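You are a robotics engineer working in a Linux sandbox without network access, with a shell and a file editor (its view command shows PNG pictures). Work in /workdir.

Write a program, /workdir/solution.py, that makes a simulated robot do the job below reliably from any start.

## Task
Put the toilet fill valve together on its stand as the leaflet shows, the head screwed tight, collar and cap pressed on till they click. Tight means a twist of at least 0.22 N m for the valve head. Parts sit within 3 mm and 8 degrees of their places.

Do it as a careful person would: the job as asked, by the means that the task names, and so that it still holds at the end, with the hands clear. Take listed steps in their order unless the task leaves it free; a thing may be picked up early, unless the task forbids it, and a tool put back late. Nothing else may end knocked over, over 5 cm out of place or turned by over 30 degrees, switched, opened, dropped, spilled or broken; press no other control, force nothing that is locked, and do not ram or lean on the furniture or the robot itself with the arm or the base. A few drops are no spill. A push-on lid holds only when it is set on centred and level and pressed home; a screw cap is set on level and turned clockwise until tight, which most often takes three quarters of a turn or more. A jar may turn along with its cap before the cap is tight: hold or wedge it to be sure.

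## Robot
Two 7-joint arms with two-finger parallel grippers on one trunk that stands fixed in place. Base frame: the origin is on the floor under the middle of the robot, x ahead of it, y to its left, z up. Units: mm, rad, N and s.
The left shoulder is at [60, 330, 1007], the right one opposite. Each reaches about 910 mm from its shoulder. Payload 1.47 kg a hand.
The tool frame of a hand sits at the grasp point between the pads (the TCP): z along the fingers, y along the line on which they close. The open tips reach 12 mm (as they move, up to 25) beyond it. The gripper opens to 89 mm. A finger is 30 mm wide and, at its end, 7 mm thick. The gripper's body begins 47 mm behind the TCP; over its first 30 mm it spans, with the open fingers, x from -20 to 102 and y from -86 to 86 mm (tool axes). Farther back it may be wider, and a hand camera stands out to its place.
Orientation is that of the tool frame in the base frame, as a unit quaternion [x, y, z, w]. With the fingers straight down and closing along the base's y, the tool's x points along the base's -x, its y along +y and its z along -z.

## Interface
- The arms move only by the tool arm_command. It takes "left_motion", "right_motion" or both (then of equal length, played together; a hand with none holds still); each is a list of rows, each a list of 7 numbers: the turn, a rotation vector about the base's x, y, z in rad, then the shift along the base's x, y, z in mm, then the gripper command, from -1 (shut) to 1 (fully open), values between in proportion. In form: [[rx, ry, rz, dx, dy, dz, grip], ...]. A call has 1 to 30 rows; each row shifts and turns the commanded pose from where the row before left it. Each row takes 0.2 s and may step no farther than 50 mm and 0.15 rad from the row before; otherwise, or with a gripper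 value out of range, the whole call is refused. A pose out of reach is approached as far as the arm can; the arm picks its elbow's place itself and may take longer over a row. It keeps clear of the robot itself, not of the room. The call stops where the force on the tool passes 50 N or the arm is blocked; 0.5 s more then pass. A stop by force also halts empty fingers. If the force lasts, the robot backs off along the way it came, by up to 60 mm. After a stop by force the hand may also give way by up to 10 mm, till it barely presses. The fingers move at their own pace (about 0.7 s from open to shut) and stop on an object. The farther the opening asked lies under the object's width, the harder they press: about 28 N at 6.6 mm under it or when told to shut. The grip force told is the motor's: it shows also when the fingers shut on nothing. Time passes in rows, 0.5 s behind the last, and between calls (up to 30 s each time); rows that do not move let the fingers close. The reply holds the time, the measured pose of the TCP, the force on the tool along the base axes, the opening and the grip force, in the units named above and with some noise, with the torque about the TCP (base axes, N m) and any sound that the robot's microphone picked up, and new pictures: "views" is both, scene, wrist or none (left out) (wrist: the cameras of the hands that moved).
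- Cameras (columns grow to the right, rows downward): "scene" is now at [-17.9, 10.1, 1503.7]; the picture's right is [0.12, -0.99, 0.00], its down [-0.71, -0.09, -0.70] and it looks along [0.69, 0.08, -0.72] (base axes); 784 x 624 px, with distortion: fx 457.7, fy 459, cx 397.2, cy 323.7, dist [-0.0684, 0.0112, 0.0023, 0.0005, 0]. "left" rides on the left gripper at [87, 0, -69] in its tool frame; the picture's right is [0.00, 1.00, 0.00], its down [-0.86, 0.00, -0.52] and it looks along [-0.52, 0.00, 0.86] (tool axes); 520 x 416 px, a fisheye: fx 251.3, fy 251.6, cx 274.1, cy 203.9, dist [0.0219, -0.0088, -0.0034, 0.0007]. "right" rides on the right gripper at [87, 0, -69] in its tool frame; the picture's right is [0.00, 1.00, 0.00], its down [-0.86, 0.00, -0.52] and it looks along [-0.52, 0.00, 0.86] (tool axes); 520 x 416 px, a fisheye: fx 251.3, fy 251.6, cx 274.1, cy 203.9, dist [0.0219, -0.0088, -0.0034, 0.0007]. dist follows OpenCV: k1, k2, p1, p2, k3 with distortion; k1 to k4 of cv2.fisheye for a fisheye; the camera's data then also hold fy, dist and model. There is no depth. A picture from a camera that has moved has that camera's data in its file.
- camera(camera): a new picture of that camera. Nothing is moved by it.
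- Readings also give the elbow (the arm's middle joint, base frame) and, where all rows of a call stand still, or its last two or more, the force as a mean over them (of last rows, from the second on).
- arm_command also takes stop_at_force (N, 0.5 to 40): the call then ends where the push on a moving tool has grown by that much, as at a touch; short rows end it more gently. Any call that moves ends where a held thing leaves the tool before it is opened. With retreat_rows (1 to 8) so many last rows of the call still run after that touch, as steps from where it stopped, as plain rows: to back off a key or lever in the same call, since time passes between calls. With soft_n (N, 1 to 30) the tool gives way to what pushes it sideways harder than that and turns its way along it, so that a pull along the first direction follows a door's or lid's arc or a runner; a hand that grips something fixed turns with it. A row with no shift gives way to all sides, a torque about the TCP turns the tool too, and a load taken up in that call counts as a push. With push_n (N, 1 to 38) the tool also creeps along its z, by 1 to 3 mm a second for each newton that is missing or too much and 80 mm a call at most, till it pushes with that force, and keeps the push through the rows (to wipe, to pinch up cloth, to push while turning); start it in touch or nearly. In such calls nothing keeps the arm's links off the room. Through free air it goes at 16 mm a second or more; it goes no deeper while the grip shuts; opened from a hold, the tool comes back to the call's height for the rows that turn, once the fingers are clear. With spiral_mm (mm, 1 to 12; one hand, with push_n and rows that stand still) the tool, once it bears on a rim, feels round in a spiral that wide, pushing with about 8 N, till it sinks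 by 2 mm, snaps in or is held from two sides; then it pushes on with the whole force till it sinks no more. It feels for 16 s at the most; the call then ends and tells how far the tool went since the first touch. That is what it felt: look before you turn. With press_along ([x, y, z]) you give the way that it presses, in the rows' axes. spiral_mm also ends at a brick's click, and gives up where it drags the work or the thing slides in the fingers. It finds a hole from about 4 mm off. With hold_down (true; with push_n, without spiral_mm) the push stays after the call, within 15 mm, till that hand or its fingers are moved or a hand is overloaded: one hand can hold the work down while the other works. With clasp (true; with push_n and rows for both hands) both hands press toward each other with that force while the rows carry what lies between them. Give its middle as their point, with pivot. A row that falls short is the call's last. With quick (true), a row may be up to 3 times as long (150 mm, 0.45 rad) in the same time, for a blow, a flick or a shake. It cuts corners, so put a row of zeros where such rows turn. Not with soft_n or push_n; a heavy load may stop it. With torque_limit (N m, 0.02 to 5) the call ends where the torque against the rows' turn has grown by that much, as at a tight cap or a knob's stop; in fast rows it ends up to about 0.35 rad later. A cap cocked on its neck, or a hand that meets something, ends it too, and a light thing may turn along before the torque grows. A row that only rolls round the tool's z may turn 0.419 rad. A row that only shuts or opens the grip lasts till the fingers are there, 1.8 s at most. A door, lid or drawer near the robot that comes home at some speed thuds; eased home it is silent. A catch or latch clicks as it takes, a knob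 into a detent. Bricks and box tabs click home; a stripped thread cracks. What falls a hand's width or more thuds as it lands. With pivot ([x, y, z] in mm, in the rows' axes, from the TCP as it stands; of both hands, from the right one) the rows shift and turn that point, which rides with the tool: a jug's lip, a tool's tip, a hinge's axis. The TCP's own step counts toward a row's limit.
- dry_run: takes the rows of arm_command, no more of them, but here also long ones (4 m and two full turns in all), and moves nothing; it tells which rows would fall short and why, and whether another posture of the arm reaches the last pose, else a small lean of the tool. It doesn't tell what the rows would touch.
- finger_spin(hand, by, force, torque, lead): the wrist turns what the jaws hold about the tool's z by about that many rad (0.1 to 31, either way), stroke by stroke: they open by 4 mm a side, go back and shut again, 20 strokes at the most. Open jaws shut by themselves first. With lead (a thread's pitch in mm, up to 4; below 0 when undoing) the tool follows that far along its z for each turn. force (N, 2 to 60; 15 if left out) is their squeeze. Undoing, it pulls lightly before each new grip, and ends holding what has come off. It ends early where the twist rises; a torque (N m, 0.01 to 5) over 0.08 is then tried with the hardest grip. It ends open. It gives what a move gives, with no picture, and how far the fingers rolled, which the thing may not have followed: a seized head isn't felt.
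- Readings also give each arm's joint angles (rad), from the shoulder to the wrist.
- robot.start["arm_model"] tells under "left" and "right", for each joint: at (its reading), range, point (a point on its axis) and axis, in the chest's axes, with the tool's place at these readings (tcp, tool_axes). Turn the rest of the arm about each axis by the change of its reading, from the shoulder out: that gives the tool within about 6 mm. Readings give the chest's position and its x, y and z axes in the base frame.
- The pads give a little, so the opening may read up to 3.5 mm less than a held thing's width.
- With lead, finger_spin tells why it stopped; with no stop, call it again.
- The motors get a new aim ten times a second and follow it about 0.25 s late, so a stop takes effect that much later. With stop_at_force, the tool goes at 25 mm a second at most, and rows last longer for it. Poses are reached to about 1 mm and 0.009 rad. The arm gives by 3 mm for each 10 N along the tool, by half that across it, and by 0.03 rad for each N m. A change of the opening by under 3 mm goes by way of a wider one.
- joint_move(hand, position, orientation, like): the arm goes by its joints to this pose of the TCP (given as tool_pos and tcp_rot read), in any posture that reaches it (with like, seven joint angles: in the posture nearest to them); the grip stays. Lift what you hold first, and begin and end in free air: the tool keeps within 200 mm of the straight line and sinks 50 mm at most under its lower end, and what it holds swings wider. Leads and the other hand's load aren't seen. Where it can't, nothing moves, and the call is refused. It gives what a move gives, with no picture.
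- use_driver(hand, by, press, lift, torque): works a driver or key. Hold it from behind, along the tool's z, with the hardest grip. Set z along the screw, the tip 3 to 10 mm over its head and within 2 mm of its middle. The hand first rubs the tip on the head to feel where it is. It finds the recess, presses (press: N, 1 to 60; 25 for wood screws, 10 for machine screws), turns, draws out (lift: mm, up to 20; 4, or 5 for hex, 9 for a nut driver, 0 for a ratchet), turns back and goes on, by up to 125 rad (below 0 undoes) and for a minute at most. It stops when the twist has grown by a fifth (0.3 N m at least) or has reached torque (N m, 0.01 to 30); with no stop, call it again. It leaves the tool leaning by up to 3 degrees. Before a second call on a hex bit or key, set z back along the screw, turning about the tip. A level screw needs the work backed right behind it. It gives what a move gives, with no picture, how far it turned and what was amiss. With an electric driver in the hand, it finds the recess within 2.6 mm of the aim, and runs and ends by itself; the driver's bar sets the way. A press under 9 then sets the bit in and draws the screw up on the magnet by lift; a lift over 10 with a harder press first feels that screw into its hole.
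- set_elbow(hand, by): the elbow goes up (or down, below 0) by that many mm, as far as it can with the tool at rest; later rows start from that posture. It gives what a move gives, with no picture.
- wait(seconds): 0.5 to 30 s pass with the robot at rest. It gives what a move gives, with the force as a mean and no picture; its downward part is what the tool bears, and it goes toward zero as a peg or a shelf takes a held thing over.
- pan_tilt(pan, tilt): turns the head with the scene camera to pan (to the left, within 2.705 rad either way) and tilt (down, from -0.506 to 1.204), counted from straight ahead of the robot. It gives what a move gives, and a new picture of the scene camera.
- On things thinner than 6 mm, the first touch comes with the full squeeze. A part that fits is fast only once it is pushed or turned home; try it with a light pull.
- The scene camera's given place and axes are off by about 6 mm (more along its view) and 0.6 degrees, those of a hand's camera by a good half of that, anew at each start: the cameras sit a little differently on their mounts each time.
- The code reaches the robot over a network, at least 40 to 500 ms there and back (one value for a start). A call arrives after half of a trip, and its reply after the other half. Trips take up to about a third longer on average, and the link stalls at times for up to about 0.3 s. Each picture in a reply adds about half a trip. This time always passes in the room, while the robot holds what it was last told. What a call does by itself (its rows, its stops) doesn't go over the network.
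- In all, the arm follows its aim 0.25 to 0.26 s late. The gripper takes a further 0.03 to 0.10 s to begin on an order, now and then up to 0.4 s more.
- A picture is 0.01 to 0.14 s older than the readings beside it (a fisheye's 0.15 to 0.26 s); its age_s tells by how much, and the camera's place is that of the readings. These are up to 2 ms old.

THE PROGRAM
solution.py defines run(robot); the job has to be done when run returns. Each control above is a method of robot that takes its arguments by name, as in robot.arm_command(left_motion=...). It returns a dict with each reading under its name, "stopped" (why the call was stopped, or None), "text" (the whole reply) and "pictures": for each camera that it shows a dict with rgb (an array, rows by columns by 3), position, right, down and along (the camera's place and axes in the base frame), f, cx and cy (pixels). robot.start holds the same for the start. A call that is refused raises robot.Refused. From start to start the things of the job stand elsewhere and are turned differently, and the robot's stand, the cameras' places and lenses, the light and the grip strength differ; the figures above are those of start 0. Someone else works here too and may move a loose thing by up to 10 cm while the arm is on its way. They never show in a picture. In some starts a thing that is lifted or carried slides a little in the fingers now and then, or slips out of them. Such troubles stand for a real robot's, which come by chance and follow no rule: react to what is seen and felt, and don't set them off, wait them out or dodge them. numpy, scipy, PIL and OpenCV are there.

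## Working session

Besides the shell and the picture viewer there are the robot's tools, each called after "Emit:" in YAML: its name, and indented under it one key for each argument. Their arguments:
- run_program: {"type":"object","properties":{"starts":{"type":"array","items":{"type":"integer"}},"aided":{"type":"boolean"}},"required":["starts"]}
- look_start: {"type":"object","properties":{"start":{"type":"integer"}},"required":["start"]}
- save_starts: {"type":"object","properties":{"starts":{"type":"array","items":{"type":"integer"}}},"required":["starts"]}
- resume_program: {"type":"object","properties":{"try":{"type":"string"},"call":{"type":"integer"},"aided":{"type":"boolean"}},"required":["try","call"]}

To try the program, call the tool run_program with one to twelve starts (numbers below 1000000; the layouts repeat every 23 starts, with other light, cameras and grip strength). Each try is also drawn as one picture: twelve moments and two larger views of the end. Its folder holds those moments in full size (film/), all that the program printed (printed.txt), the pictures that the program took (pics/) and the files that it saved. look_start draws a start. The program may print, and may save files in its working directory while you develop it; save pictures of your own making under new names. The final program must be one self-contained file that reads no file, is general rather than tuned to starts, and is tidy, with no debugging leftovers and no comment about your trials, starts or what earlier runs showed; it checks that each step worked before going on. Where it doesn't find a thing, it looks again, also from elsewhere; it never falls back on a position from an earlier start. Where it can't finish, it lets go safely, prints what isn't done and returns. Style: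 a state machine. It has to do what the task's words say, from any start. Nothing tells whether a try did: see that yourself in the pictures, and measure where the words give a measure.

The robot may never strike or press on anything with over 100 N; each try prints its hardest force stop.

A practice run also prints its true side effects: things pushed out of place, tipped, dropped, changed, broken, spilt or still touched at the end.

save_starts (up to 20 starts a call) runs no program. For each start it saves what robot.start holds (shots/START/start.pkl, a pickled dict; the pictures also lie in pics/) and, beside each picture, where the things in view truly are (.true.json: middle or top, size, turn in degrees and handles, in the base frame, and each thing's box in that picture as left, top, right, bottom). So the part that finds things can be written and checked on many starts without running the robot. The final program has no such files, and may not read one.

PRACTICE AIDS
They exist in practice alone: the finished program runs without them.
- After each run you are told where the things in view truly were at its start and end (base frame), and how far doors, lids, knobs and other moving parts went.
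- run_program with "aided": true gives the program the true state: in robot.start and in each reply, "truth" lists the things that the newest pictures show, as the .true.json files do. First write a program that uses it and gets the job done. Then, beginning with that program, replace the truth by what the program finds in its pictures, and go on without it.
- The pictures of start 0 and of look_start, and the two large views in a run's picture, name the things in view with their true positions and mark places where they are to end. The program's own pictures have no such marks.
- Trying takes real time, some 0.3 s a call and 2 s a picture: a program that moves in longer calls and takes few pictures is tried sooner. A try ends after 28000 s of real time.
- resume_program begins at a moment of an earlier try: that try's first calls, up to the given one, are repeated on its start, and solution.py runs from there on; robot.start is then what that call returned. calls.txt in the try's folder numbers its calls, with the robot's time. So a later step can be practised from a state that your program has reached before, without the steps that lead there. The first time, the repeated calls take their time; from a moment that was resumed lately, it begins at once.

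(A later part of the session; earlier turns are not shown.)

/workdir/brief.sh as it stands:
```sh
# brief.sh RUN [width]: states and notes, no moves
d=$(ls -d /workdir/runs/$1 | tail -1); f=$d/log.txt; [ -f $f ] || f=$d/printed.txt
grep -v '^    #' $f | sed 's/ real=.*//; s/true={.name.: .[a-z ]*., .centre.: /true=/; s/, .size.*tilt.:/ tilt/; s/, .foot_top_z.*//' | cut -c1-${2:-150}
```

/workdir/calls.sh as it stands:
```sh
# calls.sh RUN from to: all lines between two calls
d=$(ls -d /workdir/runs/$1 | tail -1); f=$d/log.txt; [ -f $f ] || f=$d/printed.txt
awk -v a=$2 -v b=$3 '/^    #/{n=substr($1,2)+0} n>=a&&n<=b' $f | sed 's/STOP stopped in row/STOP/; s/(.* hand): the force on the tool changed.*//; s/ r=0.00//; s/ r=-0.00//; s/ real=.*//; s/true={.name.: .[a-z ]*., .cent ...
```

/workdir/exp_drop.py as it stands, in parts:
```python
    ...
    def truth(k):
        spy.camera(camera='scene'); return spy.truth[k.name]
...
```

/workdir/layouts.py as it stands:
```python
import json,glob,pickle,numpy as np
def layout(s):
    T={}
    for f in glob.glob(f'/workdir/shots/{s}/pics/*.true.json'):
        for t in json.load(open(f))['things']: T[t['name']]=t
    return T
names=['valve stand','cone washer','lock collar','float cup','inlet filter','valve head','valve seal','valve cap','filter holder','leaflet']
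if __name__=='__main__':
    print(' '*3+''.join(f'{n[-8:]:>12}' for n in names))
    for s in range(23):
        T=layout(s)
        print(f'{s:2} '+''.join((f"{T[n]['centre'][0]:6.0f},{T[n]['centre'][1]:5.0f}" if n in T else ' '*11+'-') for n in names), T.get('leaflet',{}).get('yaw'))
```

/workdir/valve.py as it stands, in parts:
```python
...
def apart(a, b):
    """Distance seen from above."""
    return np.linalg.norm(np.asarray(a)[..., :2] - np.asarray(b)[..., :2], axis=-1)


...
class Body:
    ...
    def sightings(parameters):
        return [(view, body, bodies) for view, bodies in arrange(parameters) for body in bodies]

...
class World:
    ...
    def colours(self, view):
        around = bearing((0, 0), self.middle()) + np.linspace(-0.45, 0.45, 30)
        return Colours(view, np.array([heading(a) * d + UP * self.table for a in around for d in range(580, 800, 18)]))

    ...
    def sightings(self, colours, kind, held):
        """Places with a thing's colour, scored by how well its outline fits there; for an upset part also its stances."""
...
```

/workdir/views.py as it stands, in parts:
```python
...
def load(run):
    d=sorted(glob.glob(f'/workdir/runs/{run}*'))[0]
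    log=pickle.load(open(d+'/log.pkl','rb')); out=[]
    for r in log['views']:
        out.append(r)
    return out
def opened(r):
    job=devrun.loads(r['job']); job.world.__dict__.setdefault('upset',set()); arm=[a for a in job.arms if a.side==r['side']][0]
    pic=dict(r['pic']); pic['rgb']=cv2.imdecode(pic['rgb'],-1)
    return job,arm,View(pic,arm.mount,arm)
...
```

View /workdir/runs/034_start14/film.png

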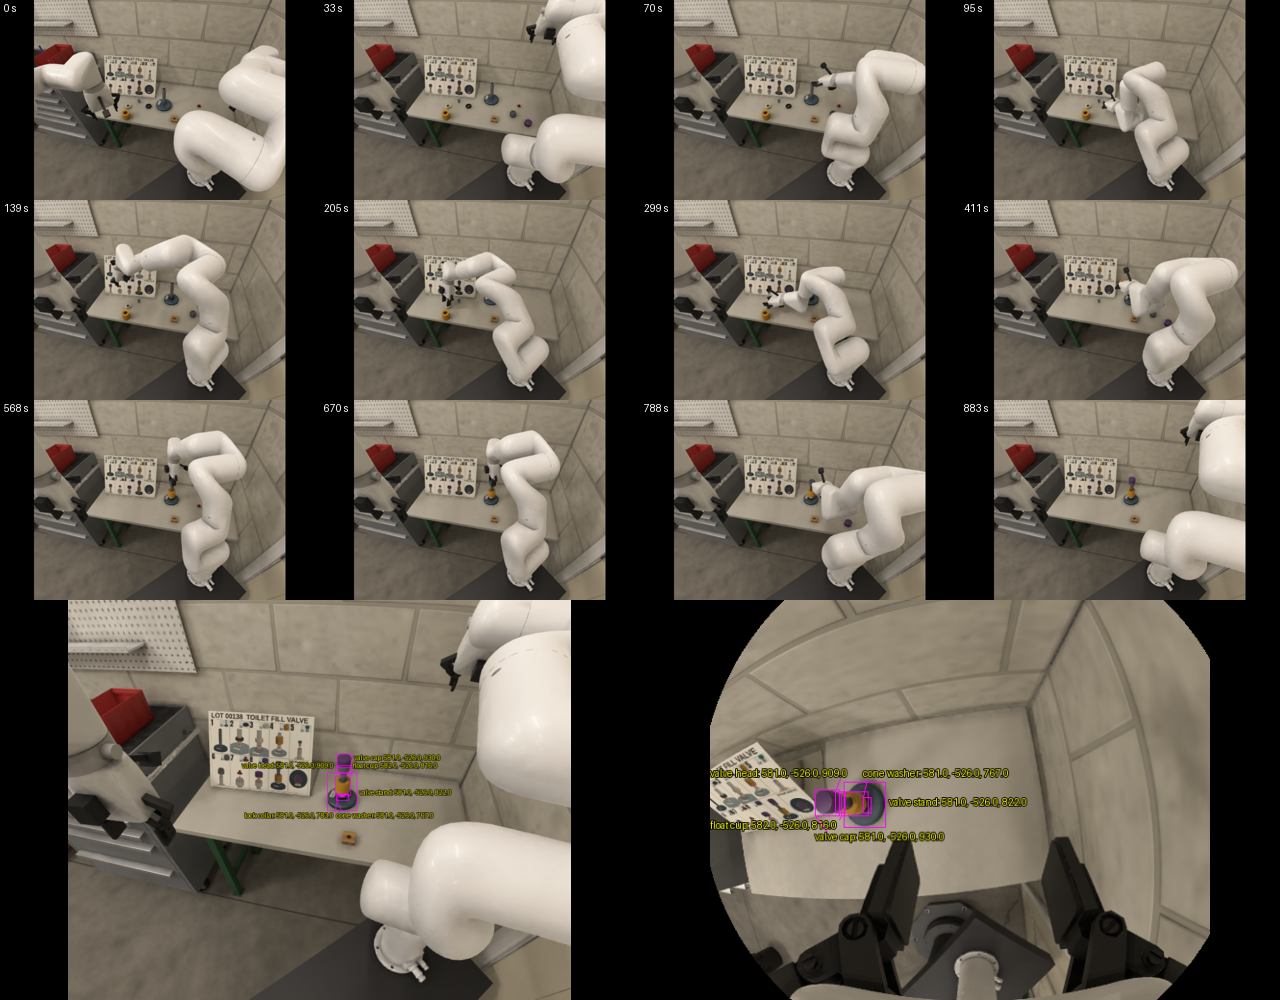

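```bash
cd /workdir; sh brief.sh 034_start14 170 | grep -v "locate shift.*err.*0\. \]" | awk '/== choose \[float/{f=1} f' | grep -v "== \(lower\|release\|insert\|inspect\|next\)" | head -90
```

```text
== choose [float cup] call 174 t=379
   plan float cup right tilt=1.1 az=0.29->-0.36 cost=4.3+0.0 spot=None
== approach [float cup] call 174 t=379
   observe stand:1.5/1 holder:2.0/337 cup*:2.0/1 filter:2.0/1 head:0.7/7 seal:2.0/5 cap:1.5/606
   plan float cup right tilt=1.1 az=0.30->-0.36 cost=3.5+0.0 spot=None
== grasp [float cup] call 178 t=386
   observe cup*:2.0/1
== offer [float cup] call 188 t=406
   fit_held shift=[0.02 0.87 1.32] lean=0.5 support=0.78 err=[ 0.1  0.7 -0. ] tilt=0
   locate shift=[-0.21  0.01  0.  ] support=0.89 err=[ 0.8  0.  -1.2] tilt=0
   height_on_stand float cup 51.22130681456608 stand err=[ 1.3  0.4 -1.2] tilt=0 true=[578.0, -526.0, 816.0] tilt 0
== choose [inlet filter] call 205 t=436
   plan inlet filter right tilt=1.1 az=0.04->-0.36 cost=0.0+0.0 spot=None
== approach [inlet filter] call 205 t=436
   observe stand:1.5/1 holder:2.0/337 filter*:2.0/0 head:0.7/7 seal:2.0/5 cap:1.5/606
   plan inlet filter right tilt=1.1 az=0.04->-0.36 cost=-0.8+0.0 spot=None
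== grasp [inlet filter] call 209 t=442
   observe filter*:2.0/1
== offer [inlet filter] call 219 t=461
   fit_held shift=[-0.08  0.4  -0.13] lean=0.3 support=0.85 err=[ 0.8  0.2 -1.8] tilt=0
   locate shift=[-0.63 -0.32  0.  ] support=0.85 err=[ 0.7  0.1 -1.2] tilt=0
   height_on_stand inlet filter 144.95437515370668 stand err=[ 1.6  0.3 -1.2] tilt=0 true=[577.0, -526.0, 899.0] tilt 0
== choose [valve head] call 234 t=486
   plan valve head right tilt=0.6 az=-0.63->-0.36 cost=1.0+0.5 spot=None
== approach [valve head] call 234 t=486
   observe stand*:2.0/3 holder*:2.0/1 head*:1.5/1 seal*:2.0/1 cap*:1.5/1
   plan valve head right tilt=0.6 az=-0.64->-0.36 cost=0.1+0.5 spot=None
== grasp [valve head] call 240 t=496
   observe head*:2.0/1
== offer [valve head] call 249 t=516
   fit_held shift=[0.14 0.7  0.59] lean=0.5 support=0.66 err=[ 0.5  0.8 -1.7] tilt=0
   locate shift=[-1.17 -0.76  0.  ] support=0.76 err=[ 1.   0.6 -1.2] tilt=0
   fit_held shift=[0.11 0.81 0.65] lean=0.4 support=0.65 err=[ 0.4  0.9 -1.7] tilt=0
   locate shift=[-0.    0.11  0.  ] support=0.73 err=[ 1.   0.7 -1.2] tilt=0
   height_on_stand valve head 158.57796620399097 stand err=[ 1.1  0.3 -1.2] tilt=0 true=[577.0, -526.0, 915.0] tilt 0
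== grip_head [valve head] call 268 t=542
   stroke right tilt=0.0 sweep=1.5
== screw [valve head] call 273 t=552
   height_on_stand valve head 159.03093634288712 stand err=[ 0.6 -0.1 -1.2] tilt=0 true=[577.0, -526.0, 915.0] tilt 0
== screw [valve head] call 284 t=577
   height_on_stand valve head 157.79039321190254 stand err=[ 0.9 -0.  -1.2] tilt=0 true=[577.0, -526.0, 914.0] tilt 0
== screw [valve head] call 295 t=603
   height_on_stand valve head 156.9923354608723 stand err=[ 0.2 -0.  -1.2] tilt=0 true=[578.0, -526.0, 913.0] tilt 0
== screw [valve head] call 306 t=629
   height_on_stand valve head 156.1800347146306 stand err=[ 0.4 -0.1 -1.2] tilt=0 true=[578.0, -526.0, 912.0] tilt 0
== screw [valve head] call 317 t=654
   height_on_stand valve head 155.1394280973272 stand err=[ 0.1 -0.  -1.2] tilt=0 true=[579.0, -526.0, 911.0] tilt 0
== screw [valve head] call 328 t=680
   height_on_stand valve head 154.1278352401973 stand err=[ 0.4 -0.1 -1.2] tilt=0 true=[579.0, -526.0, 910.0] tilt 0
== screw [valve head] call 340 t=707
   height_on_stand valve head 153.12027078744688 stand err=[ 0.6 -0.1 -1.2] tilt=0 true=[579.0, -526.0, 909.0] tilt 0
== choose [valve seal] call 370 t=752
   plan valve seal right tilt=1.1 az=-0.76->-0.36 cost=0.2+0.0 spot=None
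== approach [valve seal] call 370 t=752
   observe stand*:1.8/1 holder:2.0/1 seal*:2.0/1 cap:1.5/1
   plan valve seal right tilt=1.1 az=-0.76->-0.36 cost=-0.6+0.0 spot=None
== grasp [valve seal] call 376 t=763
   observe seal*:2.0/1
== offer [valve seal] call 386 t=784
   fit_held shift=[ 0.91  0.48 -0.18] lean=0.2 support=1.00 err=[ 1.   0.1 -2.4] tilt=1
   locate shift=[2.93 0.65 0.  ] support=0.77 err=[ 1.5  0.5 -1.2] tilt=0
   fit_held shift=[ 0.89  0.59 -0.17] lean=0.2 support=1.00 err=[ 1.   0.2 -2.3] tilt=1
   locate shift=[-0.07  0.12  0.  ] support=0.77 err=[ 1.4  0.6 -1.2] tilt=0
   height_on_stand valve seal 180.80604606936265 stand err=[ 1.7  0.6 -1.2] tilt=0 true=[581.0, -525.0, 928.0] tilt 0
== choose [valve cap] call 402 t=808
   plan valve cap right tilt=0.45 az=-0.93->-0.36 cost=1.5+0.8 spot=None
== approach [valve cap] call 402 t=808
   observe stand*:2.0/3 holder*:2.0/3 cap*:2.0/1
   plan valve cap right tilt=0.45 az=-0.93->-0.36 cost=0.6+0.8 spot=None
== grasp [valve cap] call 408 t=820
   observe cap*:2.0/2
== offer [valve cap] call 417 t=840
   fit_held shift=[1.05 0.15 0.85] lean=0.2 support=0.52 err=[ 0.1  0.4 -1.1] tilt=0
   locate shift=[-1.15 -0.92  0.  ] support=0.74 err=[ 1.3  0.6 -1.2] tilt=0
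   fit_held shift=[1.1  0.12 0.85] lean=0.2 support=0.58 err=[ 0.2  0.4 -1. ] tilt=0
   locate shift=[0.02 0.01 0.  ] support=0.75 err=[ 1.3  0.6 -1.2] tilt=0
== press [valve cap] call 433 t=863
   height_on_stand valve cap 176.7857080380255 stand err=[ 0.9  0.6 -1.2] tilt=0 true=[581.0, -526.0, 930.0] tilt 0
== finish [] call 447 t=880
The fill valve is put together.
```

```bash
cd /workdir; for r in 034_start3 034_start10 034_start14 034_start17; do echo $r; grep -h "fit_held\|Setback" runs/$r/log.txt | cut -c1-110; grep -A1 fit_held runs/$r/log.txt | grep locate | cut -c1-100; done
```

```text
034_start3
   fit_held shift=[-0.1  -0.51  0.35] lean=0.2 support=0.49 err=[ 0.3 -0.6 -0.6] tilt=0
   fit_held shift=[-0.1  -0.61  0.36] lean=0.2 support=0.49 err=[ 0.3 -0.7 -0.6] tilt=0
   fit_held shift=[-1.36 -0.11  0.44] lean=0.3 support=0.59 err=[-0.2 -0.9 -1.2] tilt=0
   fit_held shift=[-0.5  -0.97  0.79] lean=0.4 support=0.77 err=[-0.2 -0.8 -0.5] tilt=0
   fit_held shift=[-0.33 -1.09 -0.04] lean=0.3 support=0.72 err=[-0.  -0.7 -1.1] tilt=0
   fit_held shift=[-0.22 -0.91 -0.06] lean=0.1 support=0.77 err=[-0.5 -1.2 -1.5] tilt=0
   fit_held shift=[0.29 0.62 0.02] lean=0.1 support=1.00 err=[ 1.3  1.1 -2. ] tilt=1
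   fit_held shift=[0.3  0.48 0.02] lean=0.1 support=1.00 err=[ 1.3  1.1 -2. ] tilt=1
   fit_held shift=[0.18 0.42 0.81] lean=0.0 support=0.84 err=[ 0.8  0.2 -1. ] tilt=0
   locate shift=[-0.28  1.2   0.  ] support=0.76 err=[-0.1 -1.2 -0.9] tilt=0
   locate shift=[ 0.  -0.1  0. ] support=0.77 err=[-0.  -1.3 -0.9] tilt=0
   locate shift=[-0.34  0.24  0.  ] support=0.87 err=[-0.4 -0.3 -0.9] tilt=0
   locate shift=[-0.22  0.13  0.  ] support=0.83 err=[ 0.  -1.2 -0.9] tilt=0
   locate shift=[-0.07 -0.5   0.  ] support=0.80 err=[-0.3 -1.2 -0.9] tilt=0
   locate shift=[ 0.64 -0.07  0.  ] support=0.68 err=[-0.1 -0.6 -0.9] tilt=0
   locate shift=[-0.67 -1.23  0.  ] support=0.79 err=[ 0.3  0.9 -0.9] tilt=0
   locate shift=[-0.01  0.02  0.  ] support=0.78 err=[ 0.3  0.9 -0.9] tilt=0
   locate shift=[-0.22  0.41  0.  ] support=0.85 err=[-0.   1.  -0.9] tilt=0
034_start10
   fit_held shift=[-0.1  -0.81  0.57] lean=0.3 support=0.69 err=[-0.1 -0.6  0.3] tilt=0
   fit_held shift=[-0.18 -0.55  0.66] lean=0.2 support=0.62 err=[ 0.3 -0.3 -0.3] tilt=0
   fit_held shift=[ 0.06 -0.68  0.77] lean=0.4 support=0.95 err=[-0.1 -0.9  0.2] tilt=0
   fit_held shift=[ 0.03 -0.67  0.71] lean=0.4 support=0.94 err=[-0.1 -0.9  0.3] tilt=0
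Setback: the inlet filter is not in the fingers as it should be.
   fit_held shift=[ 0.1  -0.82 -0.11] lean=0.1 support=0.72 err=[-0.4 -1.  -0.6] tilt=0
   fit_held shift=[ 0.11 -0.94 -0.13] lean=0.1 support=0.72 err=[-0.4 -1.1 -0.6] tilt=0
   fit_held shift=[-0.17 -0.67  0.29] lean=0.2 support=0.65 err=[-0.  -0.6 -0.3] tilt=0
   fit_held shift=[-0.68 -1.96 -0.01] lean=0.4 support=0.96 err=[ 1.6 -0.7 -1. ] tilt=3
   fit_held shift=[-0.65 -2.04 -0.03] lean=0.4 support=0.96 err=[ 1.6 -0.8 -0.9] tilt=3
   fit_held shift=[-0.55 -0.4   0.43] lean=0.6 support=0.90 err=[-0.7 -0.5 -0.5] tilt=0
   locate shift=[-0.71  0.28  0.  ] support=0.95 err=[-0.3 -0.2 -0. ] tilt=0
   locate shift=[-0.16  1.11  0.  ] support=0.89 err=[-0.  -0.5 -0. ] tilt=0
   locate shift=[-1.58 -8.38  0.  ] support=0.94 err=[-0.1 -0.5 -0. ] tilt=0
   locate shift=[0.01 0.03 0.  ] support=0.96 err=[-0.  -0.5 -0. ] tilt=0
   locate shift=[-0.37  2.06  0.  ] support=0.84 err=[-0.3 -0.3 -0. ] tilt=0
   locate shift=[-0.03 -0.13  0.  ] support=0.83 err=[-0.4 -0.5 -0. ] tilt=0
   locate shift=[0.5  0.86 0.  ] support=0.75 err=[-0.3 -1.6 -0. ] tilt=0
   locate shift=[2.33 1.91 0.  ] support=0.76 err=[ 0.1 -0.8 -0. ] tilt=0
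   locate shift=[ 0.05 -0.02  0.  ] support=0.75 err=[ 0.2 -0.8 -0. ] tilt=0
   locate shift=[-0.63  0.02  0.  ] support=0.80 err=[-0.7 -0.3 -0. ] tilt=0
034_start14
   fit_held shift=[-0.    0.26  0.57] lean=0.1 support=0.48 err=[ 0.4  0.  -1.4] tilt=0
Setback: a finger met something beside the lock collar.
Setback: a finger met something beside the lock collar.
Setback: a finger met something beside the lock collar.
Setback: a finger met something beside the lock collar.
   fit_held shift=[0.17 0.49 0.96] lean=0.2 support=0.53 err=[ 0.6  0.8 -1.3] tilt=0
   fit_held shift=[0.02 0.87 1.32] lean=0.5 support=0.78 err=[ 0.1  0.7 -0. ] tilt=0
   fit_held shift=[-0.08  0.4  -0.13] lean=0.3 support=0.85 err=[ 0.8  0.2 -1.8] tilt=0
   fit_held shift=[0.14 0.7  0.59] lean=0.5 support=0.66 err=[ 0.5  0.8 -1.7] tilt=0
   fit_held shift=[0.11 0.81 0.65] lean=0.4 support=0.65 err=[ 0.4  0.9 -1.7] tilt=0
   fit_held shift=[ 0.91  0.48 -0.18] lean=0.2 support=1.00 err=[ 1.   0.1 -2.4] tilt=1
   fit_held shift=[ 0.89  0.59 -0.17] lean=0.2 support=1.00 err=[ 1.   0.2 -2.3] tilt=1
   fit_held shift=[1.05 0.15 0.85] lean=0.2 support=0.52 err=[ 0.1  0.4 -1.1] tilt=0
   fit_held shift=[1.1  0.12 0.85] lean=0.2 support=0.58 err=[ 0.2  0.4 -1. ] tilt=0
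   locate shift=[-0.06 -0.7   0.  ] support=0.92 err=[ 1.  -0.2 -1.2] tilt=0
   locate shift=[-0.21 -0.65  0.  ] support=0.88 err=[ 1.  -0.2 -1.2] tilt=0
   locate shift=[-0.21  0.01  0.  ] support=0.89 err=[ 0.8  0.  -1.2] tilt=0
   locate shift=[-0.63 -0.32  0.  ] support=0.85 err=[ 0.7  0.1 -1.2] tilt=0
   locate shift=[-1.17 -0.76  0.  ] support=0.76 err=[ 1.   0.6 -1.2] tilt=0
   locate shift=[-0.    0.11  0.  ] support=0.73 err=[ 1.   0.7 -1.2] tilt=0
   locate shift=[2.93 0.65 0.  ] support=0.77 err=[ 1.5  0.5 -1.2] tilt=0
   locate shift=[-0.07  0.12  0.  ] support=0.77 err=[ 1.4  0.6 -1.2] tilt=0
   locate shift=[-1.15 -0.92  0.  ] support=0.74 err=[ 1.3  0.6 -1.2] tilt=0
   locate shift=[0.02 0.01 0.  ] support=0.75 err=[ 1.3  0.6 -1.2] tilt=0
034_start17
   fit_held shift=[ 0.45 -0.61  0.37] lean=0.1 support=0.47 err=[ 0.4 -0.3 -1.2] tilt=0
Setback: the cone washer is not in the fingers as it should be.
   fit_held shift=[ 0.35 -0.55  0.81] lean=0.3 support=0.56 err=[ 0.  -0.8 -0.5] tilt=0
   fit_held shift=[ 0.4  -0.55  0.83] lean=0.3 support=0.60 err=[ 0.1 -0.8 -1.5] tilt=0
   fit_held shift=[ 0.17 -0.51  0.83] lean=0.5 support=0.92 err=[-0.6  0.1 -1.1] tilt=0
   fit_held shift=[-0.3  -0.38 -0.11] lean=0.2 support=0.70 err=[ 0.2 -0.6 -1.8] tilt=0
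   fit_held shift=[0.28 0.   0.29] lean=0.2 support=0.70 err=[ 0.6  0.5 -0.9] tilt=0
   fit_held shift=[ 0.58 -0.48  0.06] lean=0.0 support=1.00 err=[ 1.5  0.  -1.6] tilt=0
   fit_held shift=[-0.23 -0.3   0.62] lean=0.1 support=0.71 err=[ 1.  -0.5 -0.9] tilt=0
   locate shift=[-0.34  0.25  0.  ] support=0.91 err=[ 0.4 -0.6 -1.2] tilt=0
   locate shift=[-0.9   2.21  0.  ] support=0.85 err=[ 0.4 -0.7 -1.2] tilt=0
   locate shift=[ 0.05 -0.02  0.  ] support=0.88 err=[ 0.5 -0.8 -1.2] tilt=0
   locate shift=[ 0.08 -0.58  0.  ] support=0.90 err=[ 0.3 -0.9 -1.2] tilt=0
   locate shift=[-0.67 -0.04  0.  ] support=0.81 err=[ 0.2 -0.  -1.2] tilt=0
   locate shift=[0.01 0.07 0.  ] support=0.79 err=[ 1.6  0.9 -1.2] tilt=0
   locate shift=[-0.44 -0.48  0.  ] support=0.85 err=[ 1.6 -0.2 -1.2] tilt=0
   locate shift=[-0.98 -0.12  0.  ] support=0.90 err=[ 1.1  0.6 -1.2] tilt=0
```

```bash
cd /workdir; cat views.py crops.py dev.py | head -80; python3 - <<'E'
import pickle,cv2,numpy as np
L=pickle.load(open('runs/034_start14/log.pkl','rb'))
v=[v for v in L['views'] if v['n'] in (78,120)]
print([x['n'] for x in L['views']])
ims=[cv2.imdecode(x['pic']['rgb'],1)[...,::-1] for x in v]
cv2.imwrite('m.png',cv2.resize(np.hstack(ims),None,fx=1.4,fy=1.4))
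E
```

```text
from dev import *
import devrun,glob
def load(run):
    d=sorted(glob.glob(f'/workdir/runs/{run}*'))[0]
    log=pickle.load(open(d+'/log.pkl','rb')); out=[]
    for r in log['views']:
        out.append(r)
    return out
def opened(r):
    job=devrun.loads(r['job']); job.world.__dict__.setdefault('upset',set()); arm=[a for a in job.arms if a.side==r['side']][0]
    pic=dict(r['pic']); pic['rgb']=cv2.imdecode(pic['rgb'],-1)
    return job,arm,View(pic,arm.mount,arm)
def true_foot(r,kind,table=740):
    t=r['truth'].get('valve stand' if kind is STAND else kind.name)
    return None if t is None else np.array([*t['centre'][:2],t['foot_top_z'][0]-740+table])
if __name__=='__main__':
    ims=[]
    for r in load(sys.argv[1]):
        if r['state'] not in sys.argv[2].split(','): continue
        job,arm,view=opened(r); W=job.world
        f=true_foot(r,STAND,W.table)
        bodies=W.stack_bodies(f if f is not None else W.where(STAND))+([arm.carried()] if arm.load else [])
        if r['state'] in('grasp','approach'): bodies=[Body(job.part.shape,W.where(job.part))]
        im=draw(view,bodies,size=420); cv2.putText(im,f"{r['n']} {r['state']}",(5,20),0,0.6,(255,255,0),2); ims.append(im)
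    sheet(ims,cols=min(len(ims),int(sys.argv[3]) if len(sys.argv)>3 else 3))
from views import *
def items(runs):
    for run in runs:
        for r in load(run):
            job=devrun.loads(r['job'])
            if not job.todo: continue
            t=r['truth'].get(job.part.name)
            if t is None or t['centre'][2]<700 or t['centre'][2]>790: continue
            yield run,r,job.part,t
def crop(view,c,R=45,size=250):
    p=view.project(np.array(c,float)[None])[0]; r=R*250/np.linalg.norm(view.place-c); s=size/2/r
    im=cv2.warpAffine(view.image,np.array([[s,0,size/2-s*p[0]],[0,s,size/2-s*p[1]]]),(size,size),flags=cv2.INTER_CUBIC)
    return np.clip((np.clip(im,0,255)/255.)**0.7*255,0,255).astype(np.uint8)
if __name__=='__main__':
    names=sys.argv[1].split(','); ims=[]; cnt={}
    for run,r,k,t in items(sys.argv[2:]):
        if k.name.split()[-1] not in names: continue
        job,arm,view=opened(r); d=np.linalg.norm(view.place-t['centre'])
        key=(run,k.name,t['tilt'])
        if d>240 or cnt.get(key,0)>=(2 if t['tilt'] else 1): continue
        cnt[key]=cnt.get(key,0)+1
        im=crop(view,t['centre'],k.shape.radius+18); cv2.putText(im,f"{run[4:]} {r['n']} t{t['tilt']} d{d:.0f}",(3,14),0,0.45,(255,255,0),1); ims.append(im)
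    sheet(ims,cols=5)
import sys,pickle,json; sys.path.insert(0,'/workdir')
from valve import *
import layouts
np.set_printoptions(precision=2,suppress=True,linewidth=200)
class FakeArm:
    """tool pose from a hand camera's given place"""
    def __init__(s,pic,width=88.6):
        A=np.array([pic['right'],pic['down'],pic['along']])
        T=np.array([[0,1,0],[-0.8554,0,-0.5179],[-0.5179,0,0.8554]])
        s.rot=A.T@T; s.place=np.array(pic['position'])-s.rot@[87,0,-69]; s.width=width
def draw(view,bodies,others=(),size=380,margin=1.25,gamma=0.7):
    P=[]
    for b in bodies:
        pts,n=b.outline(view,[o for o in (*bodies,*others) if o is not b]); P.append(view.project(b.world(pts)))
    P=np.concatenate(P)
    if not len(P): P=view.project(bodies[0].foot[None])
    c=(P.min(0)+P.max(0))/2; r=max(np.ptp(P,axis=0).max()/2*margin,20); s=size/2/r
    M=np.array([[s,0,size/2-s*c[0]],[0,s,size/2-s*c[1]]])
    im=view.image.copy(); im[...,2]+=(1-view.free)*25
    im=cv2.warpAffine(im,M,(size,size),flags=cv2.INTER_CUBIC)
    im=np.clip((np.clip(im,0,255)/255.)**gamma*255,0,255).astype(np.uint8)
    for p in P@M[:,:2].T+M[:,2]: cv2.circle(im,(int(p[0]*8),int(p[1]*8)),8,(0,255,0),-1,cv2.LINE_AA,3)
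    return im
def sheet(ims,out='m.png',cols=5):
    ims=list(ims)+[ims[0]*0]*(-len(ims)%cols)
    cv2.imwrite(out,np.vstack([np.hstack(ims[i:i+cols]) for i in range(0,len(ims),cols)])[:,:,::-1])
[7, 10, 13, 18, 21, 24, 27, 30, 33, 36, 39, 44, 49, 57, 68, 74, 78, 83, 92, 96, 101, 106, 111, 120, 125, 134, 139, 148, 153, 162, 174, 178, 183, 193, 205, 209, 214, 223, 234, 240, 245, 253, 255, 268, 275, 286, 297, 308, 319, 330, 342, 376, 381, 390, 392, 402, 408, 413, 422, 424, 447]
```

View /workdir/m.png

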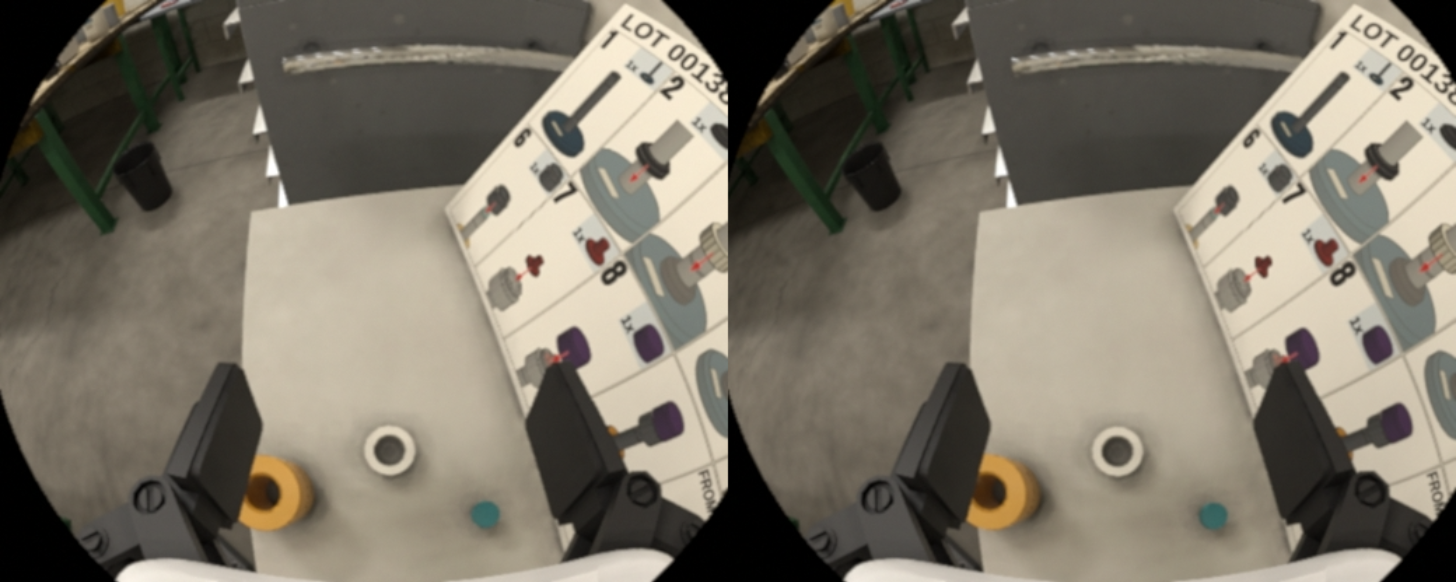

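```bash
cd /workdir; export OMP_NUM_THREADS=1; cat > sightstat.py <<'E'
from views import *
import multiprocessing as mp
def one(run):
    out=[]; truth={}
    for r in load(run):
        truth.update(r['truth'])
        if r['state'] not in('search','approach','choose','review','set_down'): continue
        job,arm,view=opened(r); W=job.world; W.upset=set(); col=W.colours(view)
        for k in THINGS:
            if k in W.stack: continue
            t=truth.get('valve stand' if k is STAND else k.name)
            if t is None or t['tilt']>5: continue
            for s,f,_ in W.sightings(col,k,()):
                out.append((run,r['n'],k.name,round(float(s),2),round(float(apart(f,t['centre']))),round(float(np.linalg.norm(view.place-f))),f[:2].round().tolist()))
    return out
if __name__=='__main__':
    with mp.Pool(2) as p: R=sum(p.map(one,sys.argv[1:]),[])
    pickle.dump(R,open('/tmp/sight.pkl','wb'))
    for k in THINGS:
        T=[x[3] for x in R if x[2]==k.name and x[4]<16]; Fa=sorted([x for x in R if x[2]==k.name and x[4]>=16],key=lambda x:-x[3])
        print(k.name,'true',len(T),np.percentile(T,[5,10,25,50,75]).round(2),'false',len(Fa))
        for x in Fa[:5]: print('    ',x)
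E
ls runs | tail -30; time python3 sightstat.py 034_start3 034_start10 034_start14 034_start17 028_start6 028_start10 028_start12 028_start14
```

```text
017_start0
018_start0
019_start0
020_start0
021_start0
022_start0
023_start0
024_start0
025_start0
026_start1
026_start14
026_start3
026_start6
027_start1
028_start10
028_start12
028_start14
028_start6
029_start10
030_start10
031_start10
032_start10
033_start0
033_start2
033_start20
033_start8
034_start10
034_start14
034_start17
034_start3
stand true 220 [0.39 0.47 0.52 0.58 0.64] false 72
     ('028_start14', 151, 'stand', 0.19, 177, 439, [738.0, -452.0])
     ('034_start3', 62, 'stand', 0.18, 207, 412, [850.0, 120.0])
     ('028_start6', 143, 'stand', 0.18, 729, 710, [1116.0, 520.0])
     ('028_start12', 183, 'stand', 0.18, 195, 412, [843.0, -65.0])
     ('028_start12', 32, 'stand', 0.17, 76, 404, [653.0, -80.0])
filter holder true 184 [0.43 0.73 0.91 0.92 0.94] false 140
     ('028_start6', 48, 'filter holder', 0.43, 21, 341, [613.0, -155.0])
     ('028_start6', 25, 'filter holder', 0.42, 21, 342, [614.0, -156.0])
     ('034_start14', 24, 'filter holder', 0.37, 384, 525, [630.0, -116.0])
     ('034_start14', 36, 'filter holder', 0.37, 382, 547, [624.0, -115.0])
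     ('034_start14', 92, 'filter holder', 0.37, 339, 309, [626.0, -170.0])
cone washer true 101 [0.29 0.42 0.55 0.66 0.76] false 54
     ('028_start12', 29, 'cone washer', 0.41, 282, 559, [605.0, -4.0])
     ('034_start10', 51, 'cone washer', 0.37, 298, 470, [683.0, 61.0])
     ('034_start10', 24, 'cone washer', 0.31, 296, 454, [680.0, 63.0])
     ('034_start10', 34, 'cone washer', 0.3, 298, 502, [684.0, 62.0])
     ('034_start10', 37, 'cone washer', 0.28, 298, 504, [683.0, 61.0])
lock collar true 72 [0.49 0.5  0.6  0.67 0.73] false 133
     ('028_start12', 35, 'lock collar', 0.34, 231, 538, [775.0, 215.0])
     ('028_start14', 7, 'lock collar', 0.31, 252, 557, [935.0, -140.0])
     ('028_start10', 34, 'lock collar', 0.3, 380, 749, [791.0, 362.0])
     ('034_start10', 34, 'lock collar', 0.28, 378, 749, [790.0, 361.0])
     ('034_start10', 37, 'lock collar', 0.28, 377, 750, [789.0, 359.0])
float cup true 100 [0.17 0.24 0.55 0.75 0.8 ] false 45
     ('028_start12', 29, 'float cup', 0.26, 63, 588, [682.0, 24.0])
     ('028_start12', 80, 'float cup', 0.24, 34, 425, [677.0, 56.0])
     ('034_start10', 34, 'float cup', 0.23, 38, 533, [637.0, 127.0])
     ('034_start10', 40, 'float cup', 0.23, 53, 502, [632.0, 113.0])
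     ('028_start10', 13, 'float cup', 0.22, 36, 462, [633.0, 130.0])
inlet filter true 111 [0.55 0.67 0.79 0.86 0.92] false 9
     ('034_start3', 57, 'inlet filter', 0.49, 444, 674, [1145.0, 257.0])
     ('034_start17', 55, 'inlet filter', 0.36, 639, 651, [1159.0, 169.0])
     ('034_start3', 62, 'inlet filter', 0.35, 472, 679, [1182.0, 235.0])
     ('034_start10', 86, 'inlet filter', 0.34, 338, 615, [1053.0, -83.0])
     ('034_start17', 58, 'inlet filter', 0.34, 677, 675, [1204.0, 147.0])
valve head true 189 [0.34 0.43 0.54 0.61 0.7 ] false 155
     ('028_start6', 143, 'valve head', 0.42, 331, 784, [850.0, -388.0])
     ('034_start14', 7, 'valve head', 0.29, 228, 676, [582.0, -647.0])
     ('028_start14', 7, 'valve head', 0.29, 225, 676, [579.0, -647.0])
     ('034_start17', 7, 'valve head', 0.28, 125, 593, [788.0, -158.0])
     ('028_start6', 7, 'valve head', 0.28, 231, 684, [783.0, -264.0])
valve seal true 184 [0.73 0.79 0.93 0.97 0.97] false 103
     ('028_start14', 34, 'valve seal', 0.98, 16, 421, [406.0, -676.0])
     ('028_start14', 40, 'valve seal', 0.98, 17, 447, [402.0, -676.0])
     ('034_start14', 120, 'valve seal', 0.49, 707, 459, [1015.0, -296.0])
     ('034_start14', 92, 'valve seal', 0.45, 706, 459, [1015.0, -296.0])
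     ('034_start14', 134, 'valve seal', 0.45, 707, 459, [1016.0, -296.0])
valve cap true 208 [0.73 0.76 0.79 0.84 0.87] false 43
     ('034_start14', 30, 'valve cap', 0.83, 17, 473, [242.0, -602.0])
     ('028_start14', 40, 'valve cap', 0.8, 21, 486, [240.0, -608.0])
     ('034_start14', 7, 'valve cap', 0.37, 38, 657, [277.0, -563.0])
     ('028_start14', 7, 'valve cap', 0.35, 38, 658, [276.0, -563.0])
     ('028_start12', 117, 'valve cap', 0.33, 35, 557, [788.0, -353.0])
real	2m40.392s
user	5m6.120s
sys	0m6.736s
```

```bash
cd /workdir; for r in 034_start3 034_start10 034_start14 034_start17; do grep "== finish" runs/$r/log.txt; stat -c %y runs/$r/log.txt; done; sh calls.sh 034_start10 157 236 170 | grep -v "w d=\[0 0 0\]"
```

```text
== finish [] call 410 t=746 real=646 cpu=39
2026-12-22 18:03:42.873878158 +0000
== finish [] call 477 t=801 real=717 cpu=54
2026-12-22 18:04:55.465881220 +0000
== finish [] call 447 t=880 real=784 cpu=79
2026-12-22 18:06:04.069884113 +0000
== finish [] call 424 t=731 real=645 cpu=41
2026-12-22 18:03:44.697878235 +0000
 #158 265 l a d=[-0.8 1. 0. ] p=[703.1, -68.3, 939.7] F=[-0.7, -0.6, -0.7] Tz=0.0 w=88.7 
 #159 267 l a d=[0. 0. 0.] p=[703.2, -68.8, 939.8] F=[-0.11, 0.11, 0.12] Tz=-0.03 w=34.7 
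 #160 272 l a d=[ 0. 0. -115.8] p=[703.2, -68.6, 824.8] F=[0.6, 0.5, 0.3] Tz=0.04 w=34.7 5 
 observe filter*:2.0/0
 #163 275 l a d=[0.3 0.1 0. ] p=[703.2, -68.4, 824.4] F=[1.1, 0.1, -0.6] Tz=-0.01 w=34.7 
 #164 277 l a d=[ 0. 0. -37.] p=[703.7, -68.6, 788.0] F=[0.2, -0.1, -0.6] Tz=-0.01 w=34.7 4 
 #165 278 l a d=[ 0.2 0.2 -1.6] p=[704.1, -68.9, 785.0] F=[0.5, 1.1, -0.6] Tz=0.03 w=34.7 
 #166 279 l a d=[0. 0. 0.] p=[704.2, -69.0, 785.4] F=[0.18, -0.23, 0.11] Tz=0.0 w=20.9 
 #167 281 l a d=[ 0. 0. 50.] p=[703.6, -67.8, 835.5] F=[-0.5, 0.5, -0.7] Tz=-0.01 w=5.6 
Setback: the inlet filter is not in the fingers as it should be.
== recover [inlet filter] call 167 t=281
 #169 283 l a d=[0. 0. 0.] p=[703.8, -67.8, 835.7] F=[0.09, -0.55, 0.19] Tz=-0.02 w=0.1 STOP 1 (left hand): the held thing left the tool; the comman 
 #170 284 l a d=[0. 0. 0.] p=[703.8, -67.8, 835.7] F=[-0.2, 0.08, -0.18] Tz=-0.01 w=35.0 
 #171 288 l a d=[ 0. 0. 143.8] p=[703.6, -68.0, 979.2] F=[-0.5, -0.9, 0.1] Tz=-0.05 w=35.0 
== review [inlet filter] call 171 t=288
 #172 290 l j d=[0 0 0] p=[498.5, -144.1, 971.1] F=[-0.6, -0.6, -0.6] Tz=0.1 w=35.0 [0.843, 0.337, -0.014, 2.255, 0.019, -0.552, -0.009]
 #173 291 l a d=[0. 0. 0.] p=[498.9, -143.8, 971.1] F=[-0.07, -0.15, -0.08] Tz=0.01 w=88.6 
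 [truth] moved inlet filter [715.0, -75.0, 755.0] -> [721.0, -77.0, 749.0] tilt 79
 observe stand*:2.0/1
== inspect [inlet filter] call 175 t=292
 height_on_stand inlet filter None stand err=[-0.7 0.3 -0. ] tilt=0 true=[721.0, -77.0, 749.0] tilt 79
 observe stand*:2.0/1 holder*:2.0/10 filter*:0.7/9 head:2.0/1 seal:2.0/1 cap*:2.0/0
== choose [inlet filter] call 177 t=294
 plan inlet filter left tilt=1.1 az=-0.58->-0.50 cost=1.6+0.0 spot=[596.96 34.28 739.47]
== approach [inlet filter] call 177 t=294
 #178 299 l j d=[0 0 0] p=[719.9, -73.5, 940.0] F=[0.8, 0.2, -0.1] Tz=-0.03 w=88.6 [0.494, 0.733, 0.03, 1.684, -0.15, -0.377, 0.087]
 #179 300 l a d=[0. 0. 0.] p=[718.7, -74.0, 939.0] F=[0.09, 0.03, 0.07] Tz=0.01 w=88.6 
 observe stand:2.0/1 holder:2.0/10 filter*:1.3/9 head:2.0/1 seal:2.0/1 cap*:2.0/0
 plan inlet filter left tilt=1.1 az=-0.58->-0.50 cost=0.7+0.0 spot=[596.96 34.28 739.47]
== grasp [inlet filter] call 181 t=301
 #182 305 l a d=[-0.1 -0.6 0. ] r=0.01 p=[718.9, -74.2, 939.8] F=[0.0, -0.6, 0.4] Tz=-0.03 w=88.6 
 #183 307 l a d=[0. 0. 0.] p=[718.8, -74.4, 939.9] F=[0.14, -0.03, 0.05] Tz=0.0 w=33.9 
 #184 313 l a d=[ 0. 0. -135.3] p=[719.0, -74.3, 805.3] F=[-0.3, 0.4, 0.4] Tz=-0.03 w=33.9 5 
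 observe filter*:1.9/10
 #187 316 l a d=[ 0.2 -1. 0. ] r=0.03 p=[718.8, -75.7, 805.7] F=[-0.2, 0.0, 0.0] Tz=0.04 w=33.9 
 #188 319 l a d=[ 0. 0. -37.] p=[719.1, -75.6, 767.9] F=[0.2, -0.2, 0.1] Tz=0.01 w=33.9 4 
 #189 320 l a d=[-0. 0.2 -1.2] p=[719.2, -75.6, 767.4] F=[0.3, -0.4, -1.0] Tz=0.01 w=33.9 
 #190 321 l a d=[-0.1 0.2 -0.9] p=[719.2, -75.6, 766.2] F=[0.0, -0.4, -0.3] Tz=-0.01 w=33.9 
 #191 322 l a d=[0. 0. 0.] p=[718.7, -75.2, 765.7] F=[-0.32, 0.1, -0.17] Tz=-0.03 w=21.2 
 #192 323 l a d=[ 0. 0. 50.] p=[719.2, -75.8, 815.7] F=[0.7, 1.2, 0.2] Tz=-0.02 w=21.2 
== set_down [inlet filter] call 192 t=323
 #193 325 l j d=[0 0 0] p=[586.0, 40.9, 814.7] F=[0.8, -0.7, 0.3] Tz=-0.04 w=21.2 [0.497, 0.724, 0.0, 2.314, -0.014, -0.997, 0.009]
 #194 326 l a d=[ 0. 0. 11.1] p=[585.9, 39.0, 826.3] F=[-0.6, 0.0, 0.2] Tz=0.03 w=21.2 
 observe stand*:2.0/3 holder*:2.0/1 head*:2.0/5 seal:2.0/1 cap*:2.0/2
 #197 331 l a d=[ 0. 0. -42.3] p=[586.2, 41.0, 783.8] F=[0.9, 0.7, -0.4] Tz=0.01 w=21.2 4 
 #198 333 l a d=[ 0. 0. -18.] p=[586.3, 40.8, 765.6] F=[0.0, -0.2, 0.3] Tz=-0.01 w=21.2 4 
 #199 334 l a d=[ 0.3 0.5 -0.3] p=[586.4, 40.7, 765.6] F=[-0.4, -0.1, 1.4] Tz=-0.03 w=21.2 
 #200 335 l a d=[0. 0. 0.] p=[586.2, 41.1, 764.5] F=[0.1, -0.01, 0.85] Tz=-0.01 w=35.4 
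 #201 337 l a d=[ 0. 0. 70.] p=[585.1, 41.4, 834.2] F=[-0.3, 0.3, -0.2] Tz=0.0 w=35.4 
 observe filter*:2.0/10
== choose [inlet filter] call 203 t=338
 plan inlet filter left tilt=0.0 az=-0.44->-1.80 cost=1.1+4.6 spot=[576.96 51.41 739.47]
== approach [inlet filter] call 203 t=338
 #204 343 l j d=[0 0 0] p=[596.7, 32.9, 939.8] F=[0.1, -0.7, 0.3] Tz=0.0 w=35.4 [0.525, 0.517, -0.026, 1.417, 0.014, 1.21, 0.063]
 #205 345 l a d=[0. 0. 0.] p=[596.7, 32.9, 939.3] F=[-0.08, 0.35, -0.05] Tz=-0.01 w=88.9 
 observe stand*:2.0/1 holder*:2.0/1 filter*:2.0/10 head*:2.0/1 seal*:2.0/0 cap:2.0/2
 plan inlet filter left tilt=0.0 az=-0.41->-1.69 cost=0.3+4.6 spot=[597.77 113.56 739.47]
== grasp [inlet filter] call 207 t=346
 #208 349 l a d=[0. 0.2 0. ] r=0.03 p=[596.6, 32.8, 939.4] F=[-1.0, -0.6, -0.5] Tz=0.01 w=88.9 
 #209 350 l a d=[0. 0. 0.] p=[596.6, 32.9, 939.4] F=[-0.11, -0.24, 0.08] Tz=0.02 w=33.5 
 #210 357 l a d=[ 0. 0. -135.] p=[596.3, 34.5, 804.3] F=[0.1, -0.1, 0.6] Tz=0.02 w=33.5 5 
 observe filter*:2.0/10
 #213 360 l a d=[ 0. -0.1 0. ] r=-0.01 p=[596.5, 33.4, 804.7] F=[-0.1, -0.5, 0.4] Tz=-0.01 w=33.5 
 #214 362 l a d=[ 0. 0. -37.] p=[596.3, 32.2, 767.4] F=[-0.3, -0.4, 0.1] Tz=0.02 w=33.5 4 
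 #215 363 l a d=[ 0.3 0.8 -0.7] p=[596.8, 33.6, 767.6] F=[0.2, -0.6, 0.0] Tz=-0.02 w=33.5 
 #216 364 l a d=[-0. -0.1 -0.8] p=[596.7, 33.4, 766.8] F=[0.0, 0.1, 0.8] Tz=0.01 w=33.5 
 #217 365 l a d=[0. 0. 0.] p=[596.7, 33.4, 766.7] F=[0.09, -0.24, 0.19] Tz=-0.01 w=20.4 
 #218 367 l a d=[ 0. 0. 50.] p=[596.3, 32.9, 817.1] F=[0.0, 0.2, 0.4] Tz=0.01 w=20.4 
== set_down [inlet filter] call 218 t=367
 #219 368 l a d=[ 0. 0. 43.5] p=[596.8, 34.1, 860.1] F=[-0.4, -0.3, -1.0] Tz=0.01 w=20.4 
 #220 373 l j d=[0 0 0] p=[599.4, 129.7, 858.6] F=[-0.3, 0.4, -0.3] Tz=0.04 w=20.4 [-0.061, 0.763, -0.002, 1.682, 1.297, 1.518, -2.457]
 #221 374 l a d=[ 0. 0. -22.7] p=[599.4, 128.5, 836.6] F=[0.4, -0.5, 0.0] Tz=-0.04 w=20.4 6 
 observe stand*:2.0/2 holder*:2.0/1 head*:2.0/1 seal*:2.0/1 cap*:2.0/2
 #224 379 l a d=[ 0. 0. -42.3] p=[599.5, 129.1, 795.5] F=[0.2, 0.7, -1.1] Tz=-0.01 w=20.4 4 
 #225 381 l a d=[ 0. 0. -18.] p=[599.8, 129.4, 776.4] F=[-0.7, 0.2, 0.0] Tz=0.02 w=20.4 4 
 #226 382 l a d=[ 0.1 0.2 -0.1] p=[599.6, 129.4, 776.4] F=[-0.2, 0.9, -0.1] Tz=0.0 w=20.4 
 #227 383 l a d=[0. 0. 0.] p=[599.7, 129.4, 776.4] F=[0.25, 0.14, -0.55] Tz=-0.03 w=34.4 
 #228 385 l a d=[ 0. 0. 70.] p=[599.3, 129.4, 846.5] F=[0.7, 0.5, -0.3] Tz=0.06 w=34.4 
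 observe filter*:2.0/1
== choose [inlet filter] call 230 t=387
 plan inlet filter left tilt=1.1 az=-0.38->-0.82 cost=0.0+0.0 spot=None
== approach [inlet filter] call 230 t=387
 #231 390 l a d=[ 0. 0. 103.1] p=[598.8, 129.0, 948.8] F=[0.6, -0.4, -0.2] Tz=0.02 w=34.4 
 #232 394 l j d=[0 0 0] p=[585.1, 118.6, 949.7] F=[-0.3, 0.7, -0.5] Tz=0.0 w=34.4 [0.344, 0.208, 0.047, 2.552, 0.021, -0.716, -0.017]
 #233 395 l a d=[ 0. 0. -10.] p=[584.9, 118.0, 939.5] F=[-0.9, 0.6, 0.2] Tz=0.0 w=34.4 6 
 #234 396 l a d=[0. 0. 0.] p=[584.9, 118.1, 939.5] F=[0.08, -0.01, 0.03] Tz=0.05 w=88.6 
 observe stand*:2.0/2 holder*:2.0/6 filter*:2.0/1 head*:2.0/1 seal:2.0/1 cap*:2.0/2
 plan inlet filter left tilt=1.1 az=-0.38->-0.82 cost=-0.8+0.0 spot=None
== grasp [inlet filter] call 236 t=397
```

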